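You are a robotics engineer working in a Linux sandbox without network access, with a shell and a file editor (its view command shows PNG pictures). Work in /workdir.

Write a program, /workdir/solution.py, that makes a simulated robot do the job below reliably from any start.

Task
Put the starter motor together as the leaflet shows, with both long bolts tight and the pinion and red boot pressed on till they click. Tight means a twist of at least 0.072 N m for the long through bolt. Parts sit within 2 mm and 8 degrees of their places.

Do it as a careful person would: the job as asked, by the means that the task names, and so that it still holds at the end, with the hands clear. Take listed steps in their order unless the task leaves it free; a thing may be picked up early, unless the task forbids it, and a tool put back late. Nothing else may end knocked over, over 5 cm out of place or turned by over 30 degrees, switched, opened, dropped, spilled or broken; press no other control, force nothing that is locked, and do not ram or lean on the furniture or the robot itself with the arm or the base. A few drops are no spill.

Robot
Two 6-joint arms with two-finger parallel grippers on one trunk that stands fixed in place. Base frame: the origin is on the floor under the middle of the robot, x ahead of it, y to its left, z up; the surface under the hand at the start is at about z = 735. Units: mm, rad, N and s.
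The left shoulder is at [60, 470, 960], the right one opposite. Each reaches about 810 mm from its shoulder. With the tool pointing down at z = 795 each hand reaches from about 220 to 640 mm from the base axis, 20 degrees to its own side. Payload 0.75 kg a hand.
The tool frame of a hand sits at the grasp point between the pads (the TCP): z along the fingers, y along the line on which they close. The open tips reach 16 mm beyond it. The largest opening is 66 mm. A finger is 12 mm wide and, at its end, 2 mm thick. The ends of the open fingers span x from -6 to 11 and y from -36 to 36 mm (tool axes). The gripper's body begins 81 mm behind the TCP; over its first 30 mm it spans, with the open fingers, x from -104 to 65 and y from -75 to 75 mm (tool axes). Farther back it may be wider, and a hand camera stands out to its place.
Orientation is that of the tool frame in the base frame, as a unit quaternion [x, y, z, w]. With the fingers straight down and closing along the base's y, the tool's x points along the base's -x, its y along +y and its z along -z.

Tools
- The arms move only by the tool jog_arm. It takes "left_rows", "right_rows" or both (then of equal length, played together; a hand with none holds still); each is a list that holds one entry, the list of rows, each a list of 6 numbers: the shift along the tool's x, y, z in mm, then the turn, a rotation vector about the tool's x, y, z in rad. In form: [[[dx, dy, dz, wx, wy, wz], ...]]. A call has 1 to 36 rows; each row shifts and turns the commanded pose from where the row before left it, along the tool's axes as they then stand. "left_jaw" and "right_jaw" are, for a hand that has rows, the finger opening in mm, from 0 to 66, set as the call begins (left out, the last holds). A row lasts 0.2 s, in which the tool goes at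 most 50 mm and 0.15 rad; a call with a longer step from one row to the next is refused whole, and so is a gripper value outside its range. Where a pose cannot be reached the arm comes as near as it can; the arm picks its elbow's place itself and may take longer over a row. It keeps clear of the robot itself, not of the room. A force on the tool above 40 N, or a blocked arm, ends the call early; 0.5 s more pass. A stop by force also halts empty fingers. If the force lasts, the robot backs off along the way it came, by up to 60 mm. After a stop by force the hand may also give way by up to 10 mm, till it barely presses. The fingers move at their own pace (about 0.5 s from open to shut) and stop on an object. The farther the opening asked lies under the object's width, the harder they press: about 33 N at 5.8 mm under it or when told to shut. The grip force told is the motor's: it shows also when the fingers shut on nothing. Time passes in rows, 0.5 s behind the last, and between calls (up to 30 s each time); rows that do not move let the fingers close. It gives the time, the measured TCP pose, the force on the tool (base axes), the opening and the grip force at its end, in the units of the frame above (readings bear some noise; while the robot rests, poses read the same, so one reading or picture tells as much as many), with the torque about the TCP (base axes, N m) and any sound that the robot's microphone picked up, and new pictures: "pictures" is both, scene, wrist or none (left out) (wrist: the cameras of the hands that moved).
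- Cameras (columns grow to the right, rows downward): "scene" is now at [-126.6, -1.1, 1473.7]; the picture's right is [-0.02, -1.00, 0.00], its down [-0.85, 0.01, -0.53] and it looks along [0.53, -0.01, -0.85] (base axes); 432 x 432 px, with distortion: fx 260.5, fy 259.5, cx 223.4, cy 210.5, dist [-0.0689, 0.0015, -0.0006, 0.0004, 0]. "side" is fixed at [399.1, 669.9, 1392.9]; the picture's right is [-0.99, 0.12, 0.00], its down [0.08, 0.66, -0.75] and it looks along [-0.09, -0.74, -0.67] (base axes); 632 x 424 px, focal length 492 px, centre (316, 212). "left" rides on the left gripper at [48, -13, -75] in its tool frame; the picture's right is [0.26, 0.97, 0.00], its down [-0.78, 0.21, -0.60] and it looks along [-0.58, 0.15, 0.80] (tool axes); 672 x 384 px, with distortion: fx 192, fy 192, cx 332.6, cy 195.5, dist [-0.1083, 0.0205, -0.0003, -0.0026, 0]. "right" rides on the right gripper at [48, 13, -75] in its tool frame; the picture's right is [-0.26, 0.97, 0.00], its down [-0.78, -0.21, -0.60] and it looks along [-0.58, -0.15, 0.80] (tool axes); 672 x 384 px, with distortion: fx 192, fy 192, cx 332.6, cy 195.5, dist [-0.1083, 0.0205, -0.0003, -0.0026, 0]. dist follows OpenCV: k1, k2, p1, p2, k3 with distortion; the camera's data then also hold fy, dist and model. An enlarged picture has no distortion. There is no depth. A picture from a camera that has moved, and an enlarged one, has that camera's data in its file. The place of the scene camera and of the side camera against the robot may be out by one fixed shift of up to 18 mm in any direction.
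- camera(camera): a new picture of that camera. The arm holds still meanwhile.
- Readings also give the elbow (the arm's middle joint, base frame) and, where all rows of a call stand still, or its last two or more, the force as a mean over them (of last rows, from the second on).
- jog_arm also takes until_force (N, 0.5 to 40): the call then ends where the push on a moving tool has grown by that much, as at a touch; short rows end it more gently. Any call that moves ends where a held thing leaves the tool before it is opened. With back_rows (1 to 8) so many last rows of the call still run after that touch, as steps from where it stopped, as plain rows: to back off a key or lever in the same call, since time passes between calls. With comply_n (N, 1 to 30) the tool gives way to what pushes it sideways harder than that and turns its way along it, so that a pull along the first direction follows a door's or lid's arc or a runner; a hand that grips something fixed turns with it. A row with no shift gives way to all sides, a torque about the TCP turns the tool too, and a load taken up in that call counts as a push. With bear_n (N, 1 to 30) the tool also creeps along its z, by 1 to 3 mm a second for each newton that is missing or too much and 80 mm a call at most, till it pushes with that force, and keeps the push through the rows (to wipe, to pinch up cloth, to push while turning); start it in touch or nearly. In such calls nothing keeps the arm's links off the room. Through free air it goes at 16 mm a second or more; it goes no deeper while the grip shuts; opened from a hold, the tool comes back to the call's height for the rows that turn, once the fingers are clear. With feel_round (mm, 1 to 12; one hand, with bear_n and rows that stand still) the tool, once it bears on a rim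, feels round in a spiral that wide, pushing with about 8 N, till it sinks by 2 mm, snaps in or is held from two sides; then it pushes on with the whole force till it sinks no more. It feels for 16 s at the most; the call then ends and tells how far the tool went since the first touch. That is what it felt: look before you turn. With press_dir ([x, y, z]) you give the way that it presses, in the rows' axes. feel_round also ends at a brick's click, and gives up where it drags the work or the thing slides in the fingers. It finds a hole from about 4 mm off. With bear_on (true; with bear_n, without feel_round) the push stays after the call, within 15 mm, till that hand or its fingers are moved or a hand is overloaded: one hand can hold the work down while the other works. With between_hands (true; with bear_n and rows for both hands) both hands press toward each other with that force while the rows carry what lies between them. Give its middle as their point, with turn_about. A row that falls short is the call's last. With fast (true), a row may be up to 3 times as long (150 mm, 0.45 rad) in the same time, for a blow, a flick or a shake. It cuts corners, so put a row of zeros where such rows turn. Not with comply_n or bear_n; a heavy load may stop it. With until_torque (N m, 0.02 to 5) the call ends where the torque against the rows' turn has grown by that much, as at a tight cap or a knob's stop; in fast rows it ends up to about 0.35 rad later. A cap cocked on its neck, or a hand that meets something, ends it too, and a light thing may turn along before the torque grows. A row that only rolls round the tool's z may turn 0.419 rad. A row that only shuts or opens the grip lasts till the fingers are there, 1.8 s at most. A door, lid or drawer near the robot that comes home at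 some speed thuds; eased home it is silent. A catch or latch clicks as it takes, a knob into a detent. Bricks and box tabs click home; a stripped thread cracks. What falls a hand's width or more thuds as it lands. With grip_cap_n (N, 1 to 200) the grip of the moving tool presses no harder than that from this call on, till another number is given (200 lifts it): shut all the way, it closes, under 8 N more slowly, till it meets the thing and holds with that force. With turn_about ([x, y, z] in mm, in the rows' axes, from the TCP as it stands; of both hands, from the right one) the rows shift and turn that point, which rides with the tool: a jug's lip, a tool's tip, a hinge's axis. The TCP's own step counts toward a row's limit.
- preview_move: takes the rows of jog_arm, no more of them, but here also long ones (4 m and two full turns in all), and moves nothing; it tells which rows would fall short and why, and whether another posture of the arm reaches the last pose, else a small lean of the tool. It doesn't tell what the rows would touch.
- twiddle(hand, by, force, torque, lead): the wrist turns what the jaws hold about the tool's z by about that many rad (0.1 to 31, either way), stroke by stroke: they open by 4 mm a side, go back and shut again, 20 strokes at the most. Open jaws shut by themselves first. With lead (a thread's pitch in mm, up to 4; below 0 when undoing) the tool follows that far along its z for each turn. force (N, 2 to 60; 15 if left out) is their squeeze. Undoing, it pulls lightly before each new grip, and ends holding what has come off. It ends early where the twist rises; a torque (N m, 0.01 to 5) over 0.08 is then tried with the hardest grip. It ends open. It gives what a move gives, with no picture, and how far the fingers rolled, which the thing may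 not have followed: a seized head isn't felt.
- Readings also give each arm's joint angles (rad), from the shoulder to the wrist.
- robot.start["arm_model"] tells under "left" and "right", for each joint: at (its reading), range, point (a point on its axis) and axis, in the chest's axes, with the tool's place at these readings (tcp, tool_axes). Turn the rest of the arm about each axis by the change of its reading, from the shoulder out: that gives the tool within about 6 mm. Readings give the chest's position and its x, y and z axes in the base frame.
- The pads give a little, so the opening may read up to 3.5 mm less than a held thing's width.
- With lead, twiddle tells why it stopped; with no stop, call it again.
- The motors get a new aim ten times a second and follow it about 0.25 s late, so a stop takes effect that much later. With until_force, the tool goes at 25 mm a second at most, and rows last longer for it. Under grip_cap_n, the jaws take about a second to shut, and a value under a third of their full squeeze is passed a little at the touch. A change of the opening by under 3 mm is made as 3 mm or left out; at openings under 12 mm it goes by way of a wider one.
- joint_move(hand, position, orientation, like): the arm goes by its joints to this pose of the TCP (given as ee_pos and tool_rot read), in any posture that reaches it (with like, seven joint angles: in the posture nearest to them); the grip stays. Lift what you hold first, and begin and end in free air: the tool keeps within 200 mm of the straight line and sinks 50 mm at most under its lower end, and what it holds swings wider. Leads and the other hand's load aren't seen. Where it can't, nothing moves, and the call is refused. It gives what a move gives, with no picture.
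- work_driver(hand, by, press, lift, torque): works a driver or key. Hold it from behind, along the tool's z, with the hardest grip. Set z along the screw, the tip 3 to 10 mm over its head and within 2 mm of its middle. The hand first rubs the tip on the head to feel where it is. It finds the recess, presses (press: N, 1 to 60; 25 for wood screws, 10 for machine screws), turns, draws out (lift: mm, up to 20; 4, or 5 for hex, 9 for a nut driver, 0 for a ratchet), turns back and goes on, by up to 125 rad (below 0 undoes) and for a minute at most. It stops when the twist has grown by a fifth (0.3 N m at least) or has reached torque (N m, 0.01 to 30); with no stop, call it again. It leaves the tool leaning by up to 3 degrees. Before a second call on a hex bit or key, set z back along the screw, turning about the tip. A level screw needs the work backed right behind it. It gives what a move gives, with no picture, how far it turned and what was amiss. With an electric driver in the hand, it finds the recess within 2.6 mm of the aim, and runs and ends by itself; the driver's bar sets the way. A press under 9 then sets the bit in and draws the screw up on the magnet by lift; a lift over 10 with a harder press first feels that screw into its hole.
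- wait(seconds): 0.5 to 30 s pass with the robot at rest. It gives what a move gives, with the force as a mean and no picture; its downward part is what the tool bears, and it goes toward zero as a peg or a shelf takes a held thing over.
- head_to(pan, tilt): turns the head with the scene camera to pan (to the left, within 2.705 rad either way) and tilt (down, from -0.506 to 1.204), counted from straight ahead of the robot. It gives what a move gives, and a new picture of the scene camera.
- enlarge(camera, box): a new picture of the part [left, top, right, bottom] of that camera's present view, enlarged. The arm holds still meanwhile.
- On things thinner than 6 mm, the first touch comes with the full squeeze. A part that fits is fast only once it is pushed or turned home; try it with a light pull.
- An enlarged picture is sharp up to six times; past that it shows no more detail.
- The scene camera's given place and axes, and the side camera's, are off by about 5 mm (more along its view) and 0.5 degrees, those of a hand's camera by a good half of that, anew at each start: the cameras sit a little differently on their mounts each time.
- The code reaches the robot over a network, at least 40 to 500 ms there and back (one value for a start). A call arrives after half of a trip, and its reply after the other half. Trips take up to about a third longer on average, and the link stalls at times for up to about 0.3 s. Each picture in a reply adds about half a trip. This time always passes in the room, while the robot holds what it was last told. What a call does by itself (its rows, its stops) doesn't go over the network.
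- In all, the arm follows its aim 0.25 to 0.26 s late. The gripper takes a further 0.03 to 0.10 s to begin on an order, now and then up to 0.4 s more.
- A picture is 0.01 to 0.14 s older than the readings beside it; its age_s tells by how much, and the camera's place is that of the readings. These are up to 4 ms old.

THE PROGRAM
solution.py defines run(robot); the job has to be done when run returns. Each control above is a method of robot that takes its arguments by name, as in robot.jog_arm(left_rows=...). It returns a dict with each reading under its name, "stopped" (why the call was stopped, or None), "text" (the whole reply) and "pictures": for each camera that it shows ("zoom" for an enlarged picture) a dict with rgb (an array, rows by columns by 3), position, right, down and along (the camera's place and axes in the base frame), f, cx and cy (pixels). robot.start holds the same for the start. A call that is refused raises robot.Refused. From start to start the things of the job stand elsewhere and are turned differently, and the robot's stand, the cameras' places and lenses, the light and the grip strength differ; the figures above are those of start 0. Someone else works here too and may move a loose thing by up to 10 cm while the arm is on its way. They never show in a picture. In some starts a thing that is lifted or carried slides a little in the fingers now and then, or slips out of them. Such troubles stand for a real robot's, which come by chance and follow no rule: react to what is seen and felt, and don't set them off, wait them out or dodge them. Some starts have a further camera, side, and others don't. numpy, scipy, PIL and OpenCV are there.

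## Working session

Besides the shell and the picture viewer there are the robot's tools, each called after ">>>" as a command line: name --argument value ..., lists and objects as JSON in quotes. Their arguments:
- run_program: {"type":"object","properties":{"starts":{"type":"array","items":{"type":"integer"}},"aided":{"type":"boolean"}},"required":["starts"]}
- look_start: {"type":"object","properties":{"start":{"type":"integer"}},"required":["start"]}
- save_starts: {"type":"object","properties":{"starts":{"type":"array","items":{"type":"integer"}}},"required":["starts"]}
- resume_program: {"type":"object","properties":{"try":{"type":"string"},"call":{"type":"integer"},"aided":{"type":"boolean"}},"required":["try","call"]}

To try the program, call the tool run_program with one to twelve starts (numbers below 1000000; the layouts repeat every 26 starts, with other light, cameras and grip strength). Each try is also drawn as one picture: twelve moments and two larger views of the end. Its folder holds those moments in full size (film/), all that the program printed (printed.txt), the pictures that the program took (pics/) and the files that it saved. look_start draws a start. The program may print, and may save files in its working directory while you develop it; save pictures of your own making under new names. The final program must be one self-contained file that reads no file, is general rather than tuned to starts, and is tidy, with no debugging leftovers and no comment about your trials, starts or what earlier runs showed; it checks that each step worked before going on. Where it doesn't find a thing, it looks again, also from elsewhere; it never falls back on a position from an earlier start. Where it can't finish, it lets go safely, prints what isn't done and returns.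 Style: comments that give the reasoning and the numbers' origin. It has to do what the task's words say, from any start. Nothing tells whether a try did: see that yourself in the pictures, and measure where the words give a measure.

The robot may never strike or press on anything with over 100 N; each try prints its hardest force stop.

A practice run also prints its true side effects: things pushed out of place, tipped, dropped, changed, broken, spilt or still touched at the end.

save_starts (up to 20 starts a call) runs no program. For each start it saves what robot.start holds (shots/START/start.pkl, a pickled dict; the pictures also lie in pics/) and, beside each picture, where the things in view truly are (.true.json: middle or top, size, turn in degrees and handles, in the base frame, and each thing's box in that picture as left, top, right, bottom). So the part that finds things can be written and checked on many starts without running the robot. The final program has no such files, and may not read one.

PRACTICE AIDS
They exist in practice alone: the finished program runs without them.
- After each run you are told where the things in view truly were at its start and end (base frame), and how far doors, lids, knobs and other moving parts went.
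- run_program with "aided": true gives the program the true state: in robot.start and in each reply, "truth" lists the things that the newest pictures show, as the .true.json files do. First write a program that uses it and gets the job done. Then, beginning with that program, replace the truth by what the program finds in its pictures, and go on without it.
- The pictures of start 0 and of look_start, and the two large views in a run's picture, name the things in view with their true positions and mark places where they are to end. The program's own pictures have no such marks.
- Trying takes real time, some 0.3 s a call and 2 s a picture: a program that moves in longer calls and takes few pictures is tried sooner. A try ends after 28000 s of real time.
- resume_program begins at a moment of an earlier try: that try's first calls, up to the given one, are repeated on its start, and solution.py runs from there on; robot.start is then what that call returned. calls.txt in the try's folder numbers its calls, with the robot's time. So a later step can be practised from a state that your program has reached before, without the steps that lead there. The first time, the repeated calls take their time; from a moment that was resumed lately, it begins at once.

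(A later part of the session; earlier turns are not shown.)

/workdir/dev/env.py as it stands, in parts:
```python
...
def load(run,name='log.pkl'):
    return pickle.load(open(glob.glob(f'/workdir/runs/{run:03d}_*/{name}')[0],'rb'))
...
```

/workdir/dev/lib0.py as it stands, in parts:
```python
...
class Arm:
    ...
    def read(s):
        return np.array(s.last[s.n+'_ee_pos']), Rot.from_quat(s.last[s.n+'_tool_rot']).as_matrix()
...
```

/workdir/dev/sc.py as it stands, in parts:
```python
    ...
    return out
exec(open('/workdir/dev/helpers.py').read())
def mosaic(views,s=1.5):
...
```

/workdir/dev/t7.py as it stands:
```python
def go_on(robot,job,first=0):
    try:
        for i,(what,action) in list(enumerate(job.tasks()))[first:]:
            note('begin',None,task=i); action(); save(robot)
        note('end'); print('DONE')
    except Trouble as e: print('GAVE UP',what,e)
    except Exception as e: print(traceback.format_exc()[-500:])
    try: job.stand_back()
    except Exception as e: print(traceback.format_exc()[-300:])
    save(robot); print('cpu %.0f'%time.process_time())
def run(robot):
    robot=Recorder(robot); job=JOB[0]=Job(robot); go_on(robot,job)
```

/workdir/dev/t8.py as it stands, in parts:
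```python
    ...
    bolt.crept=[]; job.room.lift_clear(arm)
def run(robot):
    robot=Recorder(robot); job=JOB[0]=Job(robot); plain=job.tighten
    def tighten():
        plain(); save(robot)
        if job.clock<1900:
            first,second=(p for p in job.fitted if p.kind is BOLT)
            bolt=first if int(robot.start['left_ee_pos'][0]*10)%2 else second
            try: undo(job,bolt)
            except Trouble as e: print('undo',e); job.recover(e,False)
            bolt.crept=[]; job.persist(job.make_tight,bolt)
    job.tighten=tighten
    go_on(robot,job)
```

>>> run_program --starts '[104,105,106,108,109,110,114,115,116,118,119,120]' --aided true

```text
start 104: the program crashed; ended at 0 s after 0 calls; force stops 0; side effects: none; picture: runs/062_start104/film.png
truly, at the start (base frame, mm): starter end bracket middle [412.0, -30.0, 756.0], turned -90.0 degrees; ball bearing middle [355.0, 70.0, 756.0], turned -90.0 degrees; brown brush holder middle [355.0, 145.0, 758.0], turned -90.0 degrees; carbon brush middle [484.0, -100.0, 751.0], turned 160.0 degrees; carbon brush middle [507.0, 285.0, 741.0], turned 46.0 degrees; starter armature middle [515.0, 226.0, 795.0], turned 148.0 degrees; red seal ring middle [355.0, 225.0, 754.0], turned -90.0 degrees; black magnet housing middle [356.0, 310.0, 763.0], turned -54.0 degrees; brass shim middle [355.0, -125.0, 754.0], turned -90.0 degrees; starter nose cover middle [393.0, -205.0, 756.0], turned 12.0 degrees; long through bolt middle [485.0, -235.0, 782.0], turned -90.0 degrees; long through bolt middle [485.0, -285.0, 782.0], turned -90.0 degrees; steel pinion middle [557.0, 29.0, 741.0], turned 46.0 degrees; red terminal boot middle [323.0, 73.0, 752.0], turned -171.0 degrees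; green cross screwdriver middle [280.0, -180.0, 760.0], turned -90.0 degrees; starter parts board middle [385.0, -30.0, 765.0], turned -90.0 degrees
truly, at the end (base frame, mm): starter end bracket middle [412.0, -30.0, 756.0], turned -90.0 degrees; ball bearing middle [355.0, 70.0, 756.0], turned -90.0 degrees; brown brush holder middle [355.0, 145.0, 758.0], turned -90.0 degrees; carbon brush middle [484.0, -100.0, 751.0], turned 160.0 degrees; carbon brush middle [507.0, 285.0, 741.0], turned 46.0 degrees; starter armature middle [515.0, 226.0, 795.0], turned 148.0 degrees; red seal ring middle [355.0, 225.0, 754.0], turned -90.0 degrees; black magnet housing middle [356.0, 310.0, 763.0], turned -54.0 degrees; brass shim middle [355.0, -125.0, 754.0], turned -90.0 degrees; starter nose cover middle [393.0, -205.0, 756.0], turned 12.0 degrees; long through bolt middle [485.0, -235.0, 782.0], turned -90.0 degrees; long through bolt middle [485.0, -285.0, 782.0], turned -90.0 degrees; steel pinion middle [557.0, 29.0, 741.0], turned 46.0 degrees; red terminal boot middle [323.0, 73.0, 752.0], turned -171.0 degrees; green cross screwdriver middle [280.0, -180.0, 760.0], turned -90.0 degrees; starter parts board middle [385.0, -30.0, 765.0], turned -90.0 degrees
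Traceback (most recent call last):
  File "solution.py", line 2741, in run
    go_on(robot,job)
    ^^^^^
NameError: name 'go_on' is not defined

start 105: the program crashed; ended at 0 s after 0 calls; force stops 0; side effects: none; picture: runs/062_start105/film.png
truly, at the start (base frame, mm): starter end bracket middle [362.0, -130.0, 756.0], turned -90.0 degrees; ball bearing middle [305.0, -30.0, 756.0], turned -90.0 degrees; brown brush holder middle [305.0, 45.0, 758.0], turned -90.0 degrees; carbon brush middle [440.0, -104.0, 751.0], turned 103.0 degrees; carbon brush middle [348.0, 59.0, 751.0], turned -168.0 degrees; starter armature middle [453.0, 163.0, 795.0], turned 9.0 degrees; red seal ring middle [305.0, 125.0, 754.0], turned -90.0 degrees; black magnet housing middle [434.0, 62.0, 773.0], turned 50.0 degrees; brass shim middle [305.0, -225.0, 754.0], turned -90.0 degrees; starter nose cover middle [334.0, -319.0, 756.0], turned 142.0 degrees; long through bolt middle [435.0, -335.0, 782.0], turned -90.0 degrees; long through bolt middle [435.0, -385.0, 782.0], turned -90.0 degrees; steel pinion middle [414.0, -205.0, 751.0], turned -99.0 degrees; red terminal boot middle [454.0, -285.0, 752.0], turned 146.0 degrees; starter parts board middle [335.0, -130.0, 765.0], turned -90.0 degrees; starter leaflet middle [643.0, -96.0, 868.0], turned -97.0 degrees
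truly, at the end (base frame, mm): starter end bracket middle [362.0, -130.0, 756.0], turned -90.0 degrees; ball bearing middle [305.0, -30.0, 756.0], turned -90.0 degrees; brown brush holder middle [305.0, 45.0, 758.0], turned -90.0 degrees; carbon brush middle [440.0, -104.0, 751.0], turned 103.0 degrees; carbon brush middle [348.0, 59.0, 751.0], turned -168.0 degrees; starter armature middle [453.0, 163.0, 795.0], turned 9.0 degrees; red seal ring middle [305.0, 125.0, 754.0], turned -90.0 degrees; black magnet housing middle [434.0, 62.0, 773.0], turned 50.0 degrees; brass shim middle [305.0, -225.0, 754.0], turned -90.0 degrees; starter nose cover middle [334.0, -319.0, 756.0], turned 142.0 degrees; long through bolt middle [435.0, -335.0, 782.0], turned -90.0 degrees; long through bolt middle [435.0, -385.0, 782.0], turned -90.0 degrees; steel pinion middle [414.0, -205.0, 751.0], turned -99.0 degrees; red terminal boot middle [454.0, -285.0, 752.0], turned 146.0 degrees; starter parts board middle [335.0, -130.0, 765.0], turned -90.0 degrees; starter leaflet middle [643.0, -96.0, 868.0], turned -97.0 degrees
Traceback (most recent call last):
  File "solution.py", line 2741, in run
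    go_on(robot,job)
    ^^^^^
NameError: name 'go_on' is not defined

start 106: the program crashed; ended at 0 s after 0 calls; force stops 0; side effects: none; picture: runs/062_start106/film.png
truly, at the start (base frame, mm): starter end bracket middle [412.0, 20.0, 756.0], turned -90.0 degrees; ball bearing middle [355.0, 120.0, 756.0], turned -90.0 degrees; brown brush holder middle [355.0, 195.0, 758.0], turned -90.0 degrees; carbon brush middle [554.0, -65.0, 741.0], turned 45.0 degrees; carbon brush middle [314.0, 347.0, 741.0], turned -153.0 degrees; starter armature middle [477.0, 304.0, 795.0], turned 65.0 degrees; red seal ring middle [355.0, 275.0, 754.0], turned -90.0 degrees; black magnet housing middle [437.0, 206.0, 773.0], turned 78.0 degrees; brass shim middle [355.0, -75.0, 754.0], turned -90.0 degrees; starter nose cover middle [365.0, -150.0, 756.0], turned -90.0 degrees; long through bolt middle [485.0, -185.0, 782.0], turned -90.0 degrees; long through bolt middle [485.0, -235.0, 782.0], turned -90.0 degrees; steel pinion middle [458.0, -67.0, 751.0], turned -17.0 degrees; red terminal boot middle [442.0, -120.0, 752.0], turned -167.0 degrees; green cross screwdriver middle [280.0, -130.0, 760.0], turned -90.0 degrees; starter parts board middle [385.0, 20.0, 765.0], turned -90.0 degrees
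truly, at the end (base frame, mm): starter end bracket middle [412.0, 20.0, 756.0], turned -90.0 degrees; ball bearing middle [355.0, 120.0, 756.0], turned -90.0 degrees; brown brush holder middle [355.0, 195.0, 758.0], turned -90.0 degrees; carbon brush middle [554.0, -65.0, 741.0], turned 45.0 degrees; carbon brush middle [314.0, 347.0, 741.0], turned -153.0 degrees; starter armature middle [477.0, 304.0, 795.0], turned 65.0 degrees; red seal ring middle [355.0, 275.0, 754.0], turned -90.0 degrees; black magnet housing middle [437.0, 206.0, 773.0], turned 78.0 degrees; brass shim middle [355.0, -75.0, 754.0], turned -90.0 degrees; starter nose cover middle [365.0, -150.0, 756.0], turned -90.0 degrees; long through bolt middle [485.0, -185.0, 782.0], turned -90.0 degrees; long through bolt middle [485.0, -235.0, 782.0], turned -90.0 degrees; steel pinion middle [458.0, -67.0, 751.0], turned -17.0 degrees; red terminal boot middle [442.0, -120.0, 752.0], turned -167.0 degrees; green cross screwdriver middle [280.0, -130.0, 760.0], turned -90.0 degrees; starter parts board middle [385.0, 20.0, 765.0], turned -90.0 degrees
Traceback (most recent call last):
  File "solution.py", line 2741, in run
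    go_on(robot,job)
    ^^^^^
NameError: name 'go_on' is not defined

start 108: the program crashed; ended at 0 s after 0 calls; force stops 0; side effects: none; picture: runs/062_start108/film.png
truly, at the start (base frame, mm): starter end bracket middle [406.0, -43.0, 756.0], turned -91.0 degrees; ball bearing middle [351.0, 58.0, 756.0], turned -91.0 degrees; brown brush holder middle [353.0, 133.0, 758.0], turned -91.0 degrees; carbon brush middle [448.0, -167.0, 751.0], turned 155.0 degrees; carbon brush middle [468.0, 117.0, 751.0], turned -44.0 degrees; starter armature middle [538.0, 180.0, 785.0], turned 175.0 degrees; red seal ring middle [354.0, 213.0, 754.0], turned -91.0 degrees; black magnet housing middle [434.0, 218.0, 773.0], turned 35.0 degrees; brass shim middle [347.0, -137.0, 754.0], turned -91.0 degrees; starter nose cover middle [356.0, -212.0, 756.0], turned -91.0 degrees; long through bolt middle [475.0, -249.0, 782.0], turned -91.0 degrees; long through bolt middle [474.0, -299.0, 782.0], turned -91.0 degrees; steel pinion middle [548.0, -15.0, 741.0], turned -95.0 degrees; red terminal boot middle [487.0, -50.0, 752.0], turned -61.0 degrees; green cross screwdriver middle [271.0, -190.0, 760.0], turned -91.0 degrees; starter parts board middle [379.0, -43.0, 765.0], turned -91.0 degrees
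truly, at the end (base frame, mm): starter end bracket middle [406.0, -43.0, 756.0], turned -91.0 degrees; ball bearing middle [351.0, 58.0, 756.0], turned -91.0 degrees; brown brush holder middle [353.0, 133.0, 758.0], turned -91.0 degrees; carbon brush middle [448.0, -167.0, 751.0], turned 155.0 degrees; carbon brush middle [468.0, 117.0, 751.0], turned -44.0 degrees; starter armature middle [538.0, 180.0, 785.0], turned 175.0 degrees; red seal ring middle [354.0, 213.0, 754.0], turned -91.0 degrees; black magnet housing middle [434.0, 218.0, 773.0], turned 35.0 degrees; brass shim middle [347.0, -137.0, 754.0], turned -91.0 degrees; starter nose cover middle [356.0, -212.0, 756.0], turned -91.0 degrees; long through bolt middle [475.0, -249.0, 782.0], turned -91.0 degrees; long through bolt middle [474.0, -299.0, 782.0], turned -91.0 degrees; steel pinion middle [548.0, -15.0, 741.0], turned -95.0 degrees; red terminal boot middle [487.0, -50.0, 752.0], turned -61.0 degrees; green cross screwdriver middle [271.0, -190.0, 760.0], turned -91.0 degrees; starter parts board middle [379.0, -43.0, 765.0], turned -91.0 degrees
Traceback (most recent call last):
  File "solution.py", line 2741, in run
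    go_on(robot,job)
    ^^^^^
NameError: name 'go_on' is not defined

start 109: the program crashed; ended at 0 s after 0 calls; force stops 0; side effects: none; picture: runs/062_start109/film.png
truly, at the start (base frame, mm): starter end bracket middle [412.0, -130.0, 756.0], turned -90.0 degrees; ball bearing middle [355.0, -30.0, 756.0], turned -90.0 degrees; brown brush holder middle [355.0, 45.0, 758.0], turned -90.0 degrees; carbon brush middle [427.0, -208.0, 751.0], turned 75.0 degrees; carbon brush middle [449.0, 87.0, 751.0], turned 150.0 degrees; starter armature middle [425.0, 19.0, 795.0], turned 61.0 degrees; red seal ring middle [355.0, 125.0, 754.0], turned -90.0 degrees; black magnet housing middle [334.0, 203.0, 763.0], turned 122.0 degrees; brass shim middle [355.0, -225.0, 754.0], turned -90.0 degrees; starter nose cover middle [382.0, -318.0, 756.0], turned 88.0 degrees; long through bolt middle [485.0, -335.0, 782.0], turned -90.0 degrees; long through bolt middle [485.0, -385.0, 782.0], turned -90.0 degrees; steel pinion middle [505.0, -175.0, 751.0], turned -45.0 degrees; red terminal boot middle [441.0, -300.0, 753.0], turned 158.0 degrees; starter parts board middle [385.0, -130.0, 765.0], turned -90.0 degrees; green cross screwdriver middle [280.0, -280.0, 760.0], turned -90.0 degrees
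truly, at the end (base frame, mm): starter end bracket middle [412.0, -130.0, 756.0], turned -90.0 degrees; ball bearing middle [355.0, -30.0, 756.0], turned -90.0 degrees; brown brush holder middle [355.0, 45.0, 758.0], turned -90.0 degrees; carbon brush middle [427.0, -208.0, 751.0], turned 75.0 degrees; carbon brush middle [449.0, 87.0, 751.0], turned 150.0 degrees; starter armature middle [425.0, 19.0, 795.0], turned 61.0 degrees; red seal ring middle [355.0, 125.0, 754.0], turned -90.0 degrees; black magnet housing middle [334.0, 203.0, 763.0], turned 122.0 degrees; brass shim middle [355.0, -225.0, 754.0], turned -90.0 degrees; starter nose cover middle [382.0, -318.0, 756.0], turned 88.0 degrees; long through bolt middle [485.0, -335.0, 782.0], turned -90.0 degrees; long through bolt middle [485.0, -385.0, 782.0], turned -90.0 degrees; steel pinion middle [505.0, -175.0, 751.0], turned -45.0 degrees; red terminal boot middle [441.0, -300.0, 753.0], turned 158.0 degrees; starter parts board middle [385.0, -130.0, 765.0], turned -90.0 degrees; green cross screwdriver middle [280.0, -280.0, 760.0], turned -90.0 degrees
Traceback (most recent call last):
  File "solution.py", line 2741, in run
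    go_on(robot,job)
    ^^^^^
NameError: name 'go_on' is not defined

start 110: the program crashed; ended at 0 s after 0 calls; force stops 0; side effects: none; picture: runs/062_start110/film.png
truly, at the start (base frame, mm): starter end bracket middle [446.0, 15.0, 756.0], turned -88.0 degrees; ball bearing middle [387.0, 114.0, 756.0], turned -88.0 degrees; brown brush holder middle [384.0, 188.0, 758.0], turned -88.0 degrees; carbon brush middle [550.0, -57.0, 751.0], turned -139.0 degrees; carbon brush middle [432.0, 351.0, 741.0], turned 48.0 degrees; starter armature middle [462.0, 160.0, 795.0], turned 20.0 degrees; red seal ring middle [382.0, 268.0, 754.0], turned -88.0 degrees; black magnet housing middle [543.0, 272.0, 773.0], turned 84.0 degrees; brass shim middle [392.0, -81.0, 754.0], turned -88.0 degrees; starter nose cover middle [429.0, -164.0, 756.0], turned 167.0 degrees; long through bolt middle [525.0, -188.0, 782.0], turned -88.0 degrees; steel pinion middle [610.0, -164.0, 741.0], turned 78.0 degrees; red terminal boot middle [373.0, -8.0, 752.0], turned -106.0 degrees; green cross screwdriver middle [319.0, -138.0, 760.0], turned -88.0 degrees; starter parts board middle [419.0, 14.0, 765.0], turned -88.0 degrees
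truly, at the end (base frame, mm): starter end bracket middle [446.0, 15.0, 756.0], turned -88.0 degrees; ball bearing middle [387.0, 114.0, 756.0], turned -88.0 degrees; brown brush holder middle [384.0, 188.0, 758.0], turned -88.0 degrees; carbon brush middle [550.0, -57.0, 751.0], turned -139.0 degrees; carbon brush middle [432.0, 351.0, 741.0], turned 48.0 degrees; starter armature middle [462.0, 160.0, 795.0], turned 20.0 degrees; red seal ring middle [382.0, 268.0, 754.0], turned -88.0 degrees; black magnet housing middle [543.0, 272.0, 773.0], turned 84.0 degrees; brass shim middle [392.0, -81.0, 754.0], turned -88.0 degrees; starter nose cover middle [429.0, -164.0, 756.0], turned 167.0 degrees; long through bolt middle [525.0, -188.0, 782.0], turned -88.0 degrees; steel pinion middle [610.0, -164.0, 741.0], turned 78.0 degrees; red terminal boot middle [373.0, -8.0, 752.0], turned -106.0 degrees; green cross screwdriver middle [319.0, -138.0, 760.0], turned -88.0 degrees; starter parts board middle [419.0, 14.0, 765.0], turned -88.0 degrees
Traceback (most recent call last):
  File "solution.py", line 2741, in run
    go_on(robot,job)
    ^^^^^
NameError: name 'go_on' is not defined

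start 114: the program crashed; ended at 0 s after 0 calls; force stops 0; side effects: none; picture: runs/062_start114/film.png
truly, at the start (base frame, mm): starter end bracket middle [347.0, -68.0, 756.0], turned -89.0 degrees; ball bearing middle [288.0, 31.0, 756.0], turned -89.0 degrees; brown brush holder middle [287.0, 106.0, 758.0], turned -89.0 degrees; carbon brush middle [416.0, -149.0, 751.0], turned -143.0 degrees; carbon brush middle [408.0, 202.0, 751.0], turned 95.0 degrees; starter armature middle [481.0, 150.0, 785.0], turned -88.0 degrees; red seal ring middle [285.0, 186.0, 754.0], turned -89.0 degrees; black magnet housing middle [357.0, 184.0, 773.0], turned 9.0 degrees; brass shim middle [292.0, -164.0, 754.0], turned -89.0 degrees; starter nose cover middle [367.0, -213.0, 756.0], turned 90.0 degrees; long through bolt middle [424.0, -271.0, 782.0], turned -89.0 degrees; long through bolt middle [425.0, -321.0, 782.0], turned -89.0 degrees; steel pinion middle [473.0, -45.0, 747.0], turned -71.0 degrees; red terminal boot middle [464.0, -97.0, 752.0], turned -96.0 degrees; green cross screwdriver middle [218.0, -220.0, 760.0], turned -89.0 degrees; starter parts board middle [320.0, -68.0, 765.0], turned -89.0 degrees
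truly, at the end (base frame, mm): starter end bracket middle [347.0, -68.0, 756.0], turned -89.0 degrees; ball bearing middle [288.0, 31.0, 756.0], turned -89.0 degrees; brown brush holder middle [287.0, 106.0, 758.0], turned -89.0 degrees; carbon brush middle [416.0, -149.0, 751.0], turned -143.0 degrees; carbon brush middle [408.0, 202.0, 751.0], turned 95.0 degrees; starter armature middle [481.0, 150.0, 785.0], turned -88.0 degrees; red seal ring middle [285.0, 186.0, 754.0], turned -89.0 degrees; black magnet housing middle [357.0, 184.0, 773.0], turned 9.0 degrees; brass shim middle [292.0, -164.0, 754.0], turned -89.0 degrees; starter nose cover middle [367.0, -213.0, 756.0], turned 90.0 degrees; long through bolt middle [424.0, -271.0, 782.0], turned -89.0 degrees; long through bolt middle [425.0, -321.0, 782.0], turned -89.0 degrees; steel pinion middle [473.0, -45.0, 747.0], turned -71.0 degrees; red terminal boot middle [464.0, -97.0, 752.0], turned -96.0 degrees; green cross screwdriver middle [218.0, -220.0, 760.0], turned -89.0 degrees; starter parts board middle [320.0, -68.0, 765.0], turned -89.0 degrees
Traceback (most recent call last):
  File "solution.py", line 2741, in run
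    go_on(robot,job)
    ^^^^^
NameError: name 'go_on' is not defined

start 115: the program crashed; ended at 0 s after 0 calls; force stops 0; side effects: none; picture: runs/062_start115/film.png
truly, at the start (base frame, mm): starter end bracket middle [362.0, 70.0, 756.0], turned -90.0 degrees; ball bearing middle [305.0, 170.0, 756.0], turned -90.0 degrees; brown brush holder middle [305.0, 245.0, 758.0], turned -90.0 degrees; carbon brush middle [336.0, -52.0, 751.0], turned 51.0 degrees; carbon brush middle [495.0, 262.0, 741.0], turned -175.0 degrees; starter armature middle [502.0, 192.0, 785.0], turned -164.0 degrees; red seal ring middle [305.0, 325.0, 754.0], turned -90.0 degrees; black magnet housing middle [434.0, 343.0, 773.0], turned 103.0 degrees; brass shim middle [305.0, -25.0, 754.0], turned -90.0 degrees; starter nose cover middle [341.0, -110.0, 756.0], turned 10.0 degrees; long through bolt middle [435.0, -135.0, 782.0], turned -90.0 degrees; long through bolt middle [435.0, -185.0, 782.0], turned -90.0 degrees; steel pinion middle [500.0, 132.0, 741.0], turned -86.0 degrees; red terminal boot middle [495.0, 40.0, 742.0], turned 5.0 degrees; green cross screwdriver middle [230.0, -80.0, 760.0], turned -90.0 degrees; starter parts board middle [335.0, 70.0, 765.0], turned -90.0 degrees
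truly, at the end (base frame, mm): starter end bracket middle [362.0, 70.0, 756.0], turned -90.0 degrees; ball bearing middle [305.0, 170.0, 756.0], turned -90.0 degrees; brown brush holder middle [305.0, 245.0, 758.0], turned -90.0 degrees; carbon brush middle [336.0, -52.0, 751.0], turned 51.0 degrees; carbon brush middle [495.0, 262.0, 741.0], turned -175.0 degrees; starter armature middle [502.0, 192.0, 785.0], turned -164.0 degrees; red seal ring middle [305.0, 325.0, 754.0], turned -90.0 degrees; black magnet housing middle [434.0, 343.0, 773.0], turned 103.0 degrees; brass shim middle [305.0, -25.0, 754.0], turned -90.0 degrees; starter nose cover middle [341.0, -110.0, 756.0], turned 10.0 degrees; long through bolt middle [435.0, -135.0, 782.0], turned -90.0 degrees; long through bolt middle [435.0, -185.0, 782.0], turned -90.0 degrees; steel pinion middle [500.0, 132.0, 741.0], turned -86.0 degrees; red terminal boot middle [495.0, 40.0, 742.0], turned 5.0 degrees; green cross screwdriver middle [230.0, -80.0, 760.0], turned -90.0 degrees; starter parts board middle [335.0, 70.0, 765.0], turned -90.0 degrees
Traceback (most recent call last):
  File "solution.py", line 2741, in run
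    go_on(robot,job)
    ^^^^^
NameError: name 'go_on' is not defined

start 116: the program crashed; ended at 0 s after 0 calls; force stops 0; side effects: none; picture: runs/062_start116/film.png
truly, at the start (base frame, mm): starter end bracket middle [412.0, 20.0, 756.0], turned -90.0 degrees; ball bearing middle [355.0, 120.0, 756.0], turned -90.0 degrees; brown brush holder middle [355.0, 195.0, 758.0], turned -90.0 degrees; carbon brush middle [495.0, 17.0, 751.0], turned 27.0 degrees; carbon brush middle [545.0, 283.0, 741.0], turned 29.0 degrees; starter armature middle [494.0, 198.0, 795.0], turned -127.0 degrees; red seal ring middle [355.0, 275.0, 754.0], turned -90.0 degrees; black magnet housing middle [457.0, 293.0, 773.0], turned 104.0 degrees; brass shim middle [355.0, -75.0, 754.0], turned -90.0 degrees; starter nose cover middle [365.0, -150.0, 756.0], turned -90.0 degrees; long through bolt middle [485.0, -185.0, 782.0], turned -90.0 degrees; long through bolt middle [485.0, -235.0, 782.0], turned -90.0 degrees; steel pinion middle [425.0, -155.0, 751.0], turned -118.0 degrees; red terminal boot middle [564.0, -117.0, 742.0], turned 29.0 degrees; starter parts board middle [385.0, 20.0, 765.0], turned -90.0 degrees; green cross screwdriver middle [280.0, -130.0, 760.0], turned -90.0 degrees
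truly, at the end (base frame, mm): starter end bracket middle [412.0, 20.0, 756.0], turned -90.0 degrees; ball bearing middle [355.0, 120.0, 756.0], turned -90.0 degrees; brown brush holder middle [355.0, 195.0, 758.0], turned -90.0 degrees; carbon brush middle [495.0, 17.0, 751.0], turned 27.0 degrees; carbon brush middle [545.0, 283.0, 741.0], turned 29.0 degrees; starter armature middle [494.0, 198.0, 795.0], turned -127.0 degrees; red seal ring middle [355.0, 275.0, 754.0], turned -90.0 degrees; black magnet housing middle [457.0, 293.0, 773.0], turned 104.0 degrees; brass shim middle [355.0, -75.0, 754.0], turned -90.0 degrees; starter nose cover middle [365.0, -150.0, 756.0], turned -90.0 degrees; long through bolt middle [485.0, -185.0, 782.0], turned -90.0 degrees; long through bolt middle [485.0, -235.0, 782.0], turned -90.0 degrees; steel pinion middle [425.0, -155.0, 751.0], turned -118.0 degrees; red terminal boot middle [564.0, -117.0, 742.0], turned 29.0 degrees; starter parts board middle [385.0, 20.0, 765.0], turned -90.0 degrees; green cross screwdriver middle [280.0, -130.0, 760.0], turned -90.0 degrees
Traceback (most recent call last):
  File "solution.py", line 2741, in run
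    go_on(robot,job)
    ^^^^^
NameError: name 'go_on' is not defined

start 118: the program crashed; ended at 0 s after 0 calls; force stops 0; side effects: none; picture: runs/062_start118/film.png
truly, at the start (base frame, mm): starter end bracket middle [417.0, -40.0, 756.0], turned -89.0 degrees; ball bearing middle [357.0, 59.0, 756.0], turned -89.0 degrees; brown brush holder middle [356.0, 134.0, 758.0], turned -89.0 degrees; carbon brush middle [454.0, -102.0, 751.0], turned -176.0 degrees; carbon brush middle [418.0, 293.0, 741.0], turned 131.0 degrees; starter armature middle [534.0, 221.0, 785.0], turned -29.0 degrees; red seal ring middle [354.0, 214.0, 754.0], turned -89.0 degrees; black magnet housing middle [437.0, 130.0, 773.0], turned 83.0 degrees; brass shim middle [362.0, -136.0, 754.0], turned -89.0 degrees; starter nose cover middle [374.0, -211.0, 756.0], turned -89.0 degrees; long through bolt middle [495.0, -243.0, 782.0], turned -89.0 degrees; long through bolt middle [496.0, -293.0, 782.0], turned -89.0 degrees; steel pinion middle [418.0, 50.0, 751.0], turned -65.0 degrees; red terminal boot middle [510.0, -38.0, 752.0], turned -76.0 degrees; green cross screwdriver middle [288.0, -193.0, 760.0], turned -89.0 degrees; starter parts board middle [390.0, -41.0, 765.0], turned -89.0 degrees
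truly, at the end (base frame, mm): starter end bracket middle [417.0, -40.0, 756.0], turned -89.0 degrees; ball bearing middle [357.0, 59.0, 756.0], turned -89.0 degrees; brown brush holder middle [356.0, 134.0, 758.0], turned -89.0 degrees; carbon brush middle [454.0, -102.0, 751.0], turned -176.0 degrees; carbon brush middle [418.0, 293.0, 741.0], turned 131.0 degrees; starter armature middle [534.0, 221.0, 785.0], turned -29.0 degrees; red seal ring middle [354.0, 214.0, 754.0], turned -89.0 degrees; black magnet housing middle [437.0, 130.0, 773.0], turned 83.0 degrees; brass shim middle [362.0, -136.0, 754.0], turned -89.0 degrees; starter nose cover middle [374.0, -211.0, 756.0], turned -89.0 degrees; long through bolt middle [495.0, -243.0, 782.0], turned -89.0 degrees; long through bolt middle [496.0, -293.0, 782.0], turned -89.0 degrees; steel pinion middle [418.0, 50.0, 751.0], turned -65.0 degrees; red terminal boot middle [510.0, -38.0, 752.0], turned -76.0 degrees; green cross screwdriver middle [288.0, -193.0, 760.0], turned -89.0 degrees; starter parts board middle [390.0, -41.0, 765.0], turned -89.0 degrees
Traceback (most recent call last):
  File "solution.py", line 2741, in run
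    go_on(robot,job)
    ^^^^^
NameError: name 'go_on' is not defined

start 119: the program crashed; ended at 0 s after 0 calls; force stops 0; side effects: none; picture: runs/062_start119/film.png
truly, at the start (base frame, mm): starter end bracket middle [362.0, 70.0, 756.0], turned -90.0 degrees; ball bearing middle [305.0, 170.0, 756.0], turned -90.0 degrees; brown brush holder middle [305.0, 245.0, 758.0], turned -90.0 degrees; carbon brush middle [398.0, 135.0, 751.0], turned 144.0 degrees; carbon brush middle [401.0, 217.0, 751.0], turned -34.0 degrees; starter armature middle [466.0, 237.0, 795.0], turned 84.0 degrees; red seal ring middle [305.0, 325.0, 754.0], turned -90.0 degrees; black magnet housing middle [439.0, 331.0, 773.0], turned -105.0 degrees; brass shim middle [305.0, -25.0, 754.0], turned -90.0 degrees; starter nose cover middle [351.0, -119.0, 756.0], turned -24.0 degrees; long through bolt middle [435.0, -135.0, 782.0], turned -90.0 degrees; long through bolt middle [435.0, -185.0, 782.0], turned -90.0 degrees; steel pinion middle [497.0, -105.0, 741.0], turned 110.0 degrees; red terminal boot middle [475.0, 56.0, 752.0], turned -168.0 degrees; green cross screwdriver middle [230.0, -80.0, 760.0], turned -90.0 degrees; starter parts board middle [335.0, 70.0, 765.0], turned -90.0 degrees
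truly, at the end (base frame, mm): starter end bracket middle [362.0, 70.0, 756.0], turned -90.0 degrees; ball bearing middle [305.0, 170.0, 756.0], turned -90.0 degrees; brown brush holder middle [305.0, 245.0, 758.0], turned -90.0 degrees; carbon brush middle [398.0, 135.0, 751.0], turned 144.0 degrees; carbon brush middle [401.0, 217.0, 751.0], turned -34.0 degrees; starter armature middle [466.0, 237.0, 795.0], turned 84.0 degrees; red seal ring middle [305.0, 325.0, 754.0], turned -90.0 degrees; black magnet housing middle [439.0, 331.0, 773.0], turned -105.0 degrees; brass shim middle [305.0, -25.0, 754.0], turned -90.0 degrees; starter nose cover middle [351.0, -119.0, 756.0], turned -24.0 degrees; long through bolt middle [435.0, -135.0, 782.0], turned -90.0 degrees; long through bolt middle [435.0, -185.0, 782.0], turned -90.0 degrees; steel pinion middle [497.0, -105.0, 741.0], turned 110.0 degrees; red terminal boot middle [475.0, 56.0, 752.0], turned -168.0 degrees; green cross screwdriver middle [230.0, -80.0, 760.0], turned -90.0 degrees; starter parts board middle [335.0, 70.0, 765.0], turned -90.0 degrees
Traceback (most recent call last):
  File "solution.py", line 2741, in run
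    go_on(robot,job)
    ^^^^^
NameError: name 'go_on' is not defined

start 120: the program crashed; ended at 0 s after 0 calls; force stops 0; side effects: none; picture: runs/062_start120/film.png
truly, at the start (base frame, mm): starter end bracket middle [345.0, 33.0, 756.0], turned -89.0 degrees; ball bearing middle [286.0, 131.0, 756.0], turned -89.0 degrees; brown brush holder middle [284.0, 206.0, 758.0], turned -89.0 degrees; carbon brush middle [516.0, 66.0, 741.0], turned 115.0 degrees; carbon brush middle [440.0, 315.0, 751.0], turned 21.0 degrees; starter armature middle [506.0, 157.0, 785.0], turned -170.0 degrees; red seal ring middle [282.0, 286.0, 754.0], turned -89.0 degrees; black magnet housing middle [426.0, 247.0, 773.0], turned 145.0 degrees; brass shim middle [290.0, -64.0, 754.0], turned -89.0 degrees; starter nose cover middle [302.0, -138.0, 756.0], turned -89.0 degrees; long through bolt middle [423.0, -171.0, 782.0], turned -89.0 degrees; long through bolt middle [424.0, -221.0, 782.0], turned -89.0 degrees; steel pinion middle [444.0, -92.0, 751.0], turned -87.0 degrees; red terminal boot middle [505.0, -101.0, 742.0], turned 102.0 degrees; green cross screwdriver middle [217.0, -120.0, 760.0], turned -89.0 degrees; starter parts board middle [318.0, 32.0, 765.0], turned -89.0 degrees
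truly, at the end (base frame, mm): starter end bracket middle [345.0, 33.0, 756.0], turned -89.0 degrees; ball bearing middle [286.0, 131.0, 756.0], turned -89.0 degrees; brown brush holder middle [284.0, 206.0, 758.0], turned -89.0 degrees; carbon brush middle [516.0, 66.0, 741.0], turned 115.0 degrees; carbon brush middle [440.0, 315.0, 751.0], turned 21.0 degrees; starter armature middle [506.0, 157.0, 785.0], turned -170.0 degrees; red seal ring middle [282.0, 286.0, 754.0], turned -89.0 degrees; black magnet housing middle [426.0, 247.0, 773.0], turned 145.0 degrees; brass shim middle [290.0, -64.0, 754.0], turned -89.0 degrees; starter nose cover middle [302.0, -138.0, 756.0], turned -89.0 degrees; long through bolt middle [423.0, -171.0, 782.0], turned -89.0 degrees; long through bolt middle [424.0, -221.0, 782.0], turned -89.0 degrees; steel pinion middle [444.0, -92.0, 751.0], turned -87.0 degrees; red terminal boot middle [505.0, -101.0, 742.0], turned 102.0 degrees; green cross screwdriver middle [217.0, -120.0, 760.0], turned -89.0 degrees; starter parts board middle [318.0, 32.0, 765.0], turned -89.0 degrees
Traceback (most recent call last):
  File "solution.py", line 2741, in run
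    go_on(robot,job)
    ^^^^^
NameError: name 'go_on' is not defined
```

```bash
cd /workdir && python3 - <<'E'
s=open('dev/t7.py').read(); a=s.index('def run(robot)')
open('dev/helpers.py','a').write(s[:a]); open('dev/t7.py','w').write(s[a:])
E
cat > dev/lint.py <<'E'
"""undefined globals, unused globals/locals/args, unknown attributes on self"""
import ast,symtable,builtins,sys,re
f=sys.argv[1]; src=open(f).read(); top=symtable.symtable(src,f,'exec'); full=len(sys.argv)>2
defined={s.get_name() for s in top.get_symbols() if s.is_assigned() or s.is_imported() or s.is_namespace()}|set(dir(builtins))
used=set()
def free_in(t):
    return {s.get_name() for c in t.get_children() for s in c.get_symbols() if s.is_free()}|{n for c in t.get_children() for n in free_in(c)}
def walk(t):
    for s in t.get_symbols():
        n=s.get_name()
        if s.is_referenced() and (s.is_global() or t is top):
            used.add(n)
            if n not in defined: print('UNDEFINED',n,'in',t.get_name())
        if full and t.get_type()=='function' and s.is_local() and not s.is_referenced() and n not in free_in(t) and n not in('_','self','.0'): print('unused',n,'in',t.get_name(),t.get_lineno())
    for c in t.get_children(): walk(c)
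walk(top)
if full:
    print('unused globals',[n for n in defined-set(dir(builtins))-used if n!='run'])
    tree=ast.parse(src); attrs={n.attr for n in ast.walk(tree) if isinstance(n,ast.Attribute) and isinstance(n.ctx,ast.Load)}
    print('unused methods',[m.name for c in ast.walk(tree) if isinstance(c,ast.ClassDef) for m in c.body if isinstance(m,ast.FunctionDef) and m.name not in attrs and not m.name.startswith('__')])
    print('unread attributes',{n.attr for n in ast.walk(tree) if isinstance(n,ast.Attribute) and isinstance(n.ctx,ast.Store)}-attrs)
E
cat > dev/build.sh <<'E'
#!/bin/bash
# build.sh [test file]  : solution.py = src parts (+ dev helpers + test); without a test file: the clean program
cd /workdir
if [ -z "$1" ]; then cat src/[a-z]_*.py | grep -vE '^\s*note\(' > solution.py; python3 dev/lint.py solution.py full
else cat src/[a-y]_*.py dev/helpers.py "$1" > solution.py; python3 dev/lint.py solution.py; fi
python3 -m py_compile solution.py && rm -rf __pycache__
E
dev/build.sh; echo ---; dev/build.sh dev/t8.py; cat > dev/smoke.py <<'E'
import pickle,runpy,os
os.makedirs('/tmp/smoke',exist_ok=True); os.chdir('/tmp/smoke')
class Done(BaseException): pass
class R:
    Refused=RuntimeError; start=pickle.load(open('/workdir/shots/0/start.pkl','rb'))
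    def __getattr__(s,n):
        def f(**k): raise Done(n)
        return f
try: runpy.run_path('/workdir/solution.py')['run'](R())
except Done as e: print('smoke ok, first call',e)
E
python3 dev/smoke.py; tail -3 /tmp/mon.txt
```

```text
unused eye in edges 179
unused z0 in prism 221
unused z1 in prism 221
unused normals in pixel_jacobian 418
unused base in pixel_jacobian 418
unused solids in fit_edges 437
unused others in fit_edges 437
unused start in fit_edges 437
unused opening in finger_pair 501
unused side in finger_pair 501
unused wanted in only_lines 890
unused without in cloud 1033
unused without in bodies 1040
unused near in bodies 1040
unused hinge in lies 1064
unused level in travel 1093
unused distance in viewpoints 1126
unused tilts in viewpoints 1126
unused roll in viewpoints 1126
unused away in viewpoints 1126
unused errors in misfit 1184
unused points in peaks 1321
unused foot in candidates 1334
unused height in clutter 1355
unused count in shortlist 1397
unused ways in shortlist 1397
unused T in look_alikes 1495
unused rise in move 1537
unused most_lean in move 1537
unused leaning in move 1537
unused cloud in free_spots 1570
unused spot in set_down 1582
unused kind in set_down 1582
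unused poses in nip 1611
unused share in genexpr 1757
unused yaw in look_at 1778
unused kind in hull 1915
unused shape in check_hold 1971
unused seated in askew 2039
unused pivot in askew 2039
unused lift in askew 2039
unused inner in cross_angle 2342
unused outer in cross_angle 2342
unused x in tighten 2578
unused globals ['FOREARM', 'PITCH', 'ELBOW']
unused methods []
unread attributes {'force'}
---
smoke ok, first call joint_move
16:44:59 347 3636 n=1 0.62
16:45:59 380 3604 n=1 0.23
```

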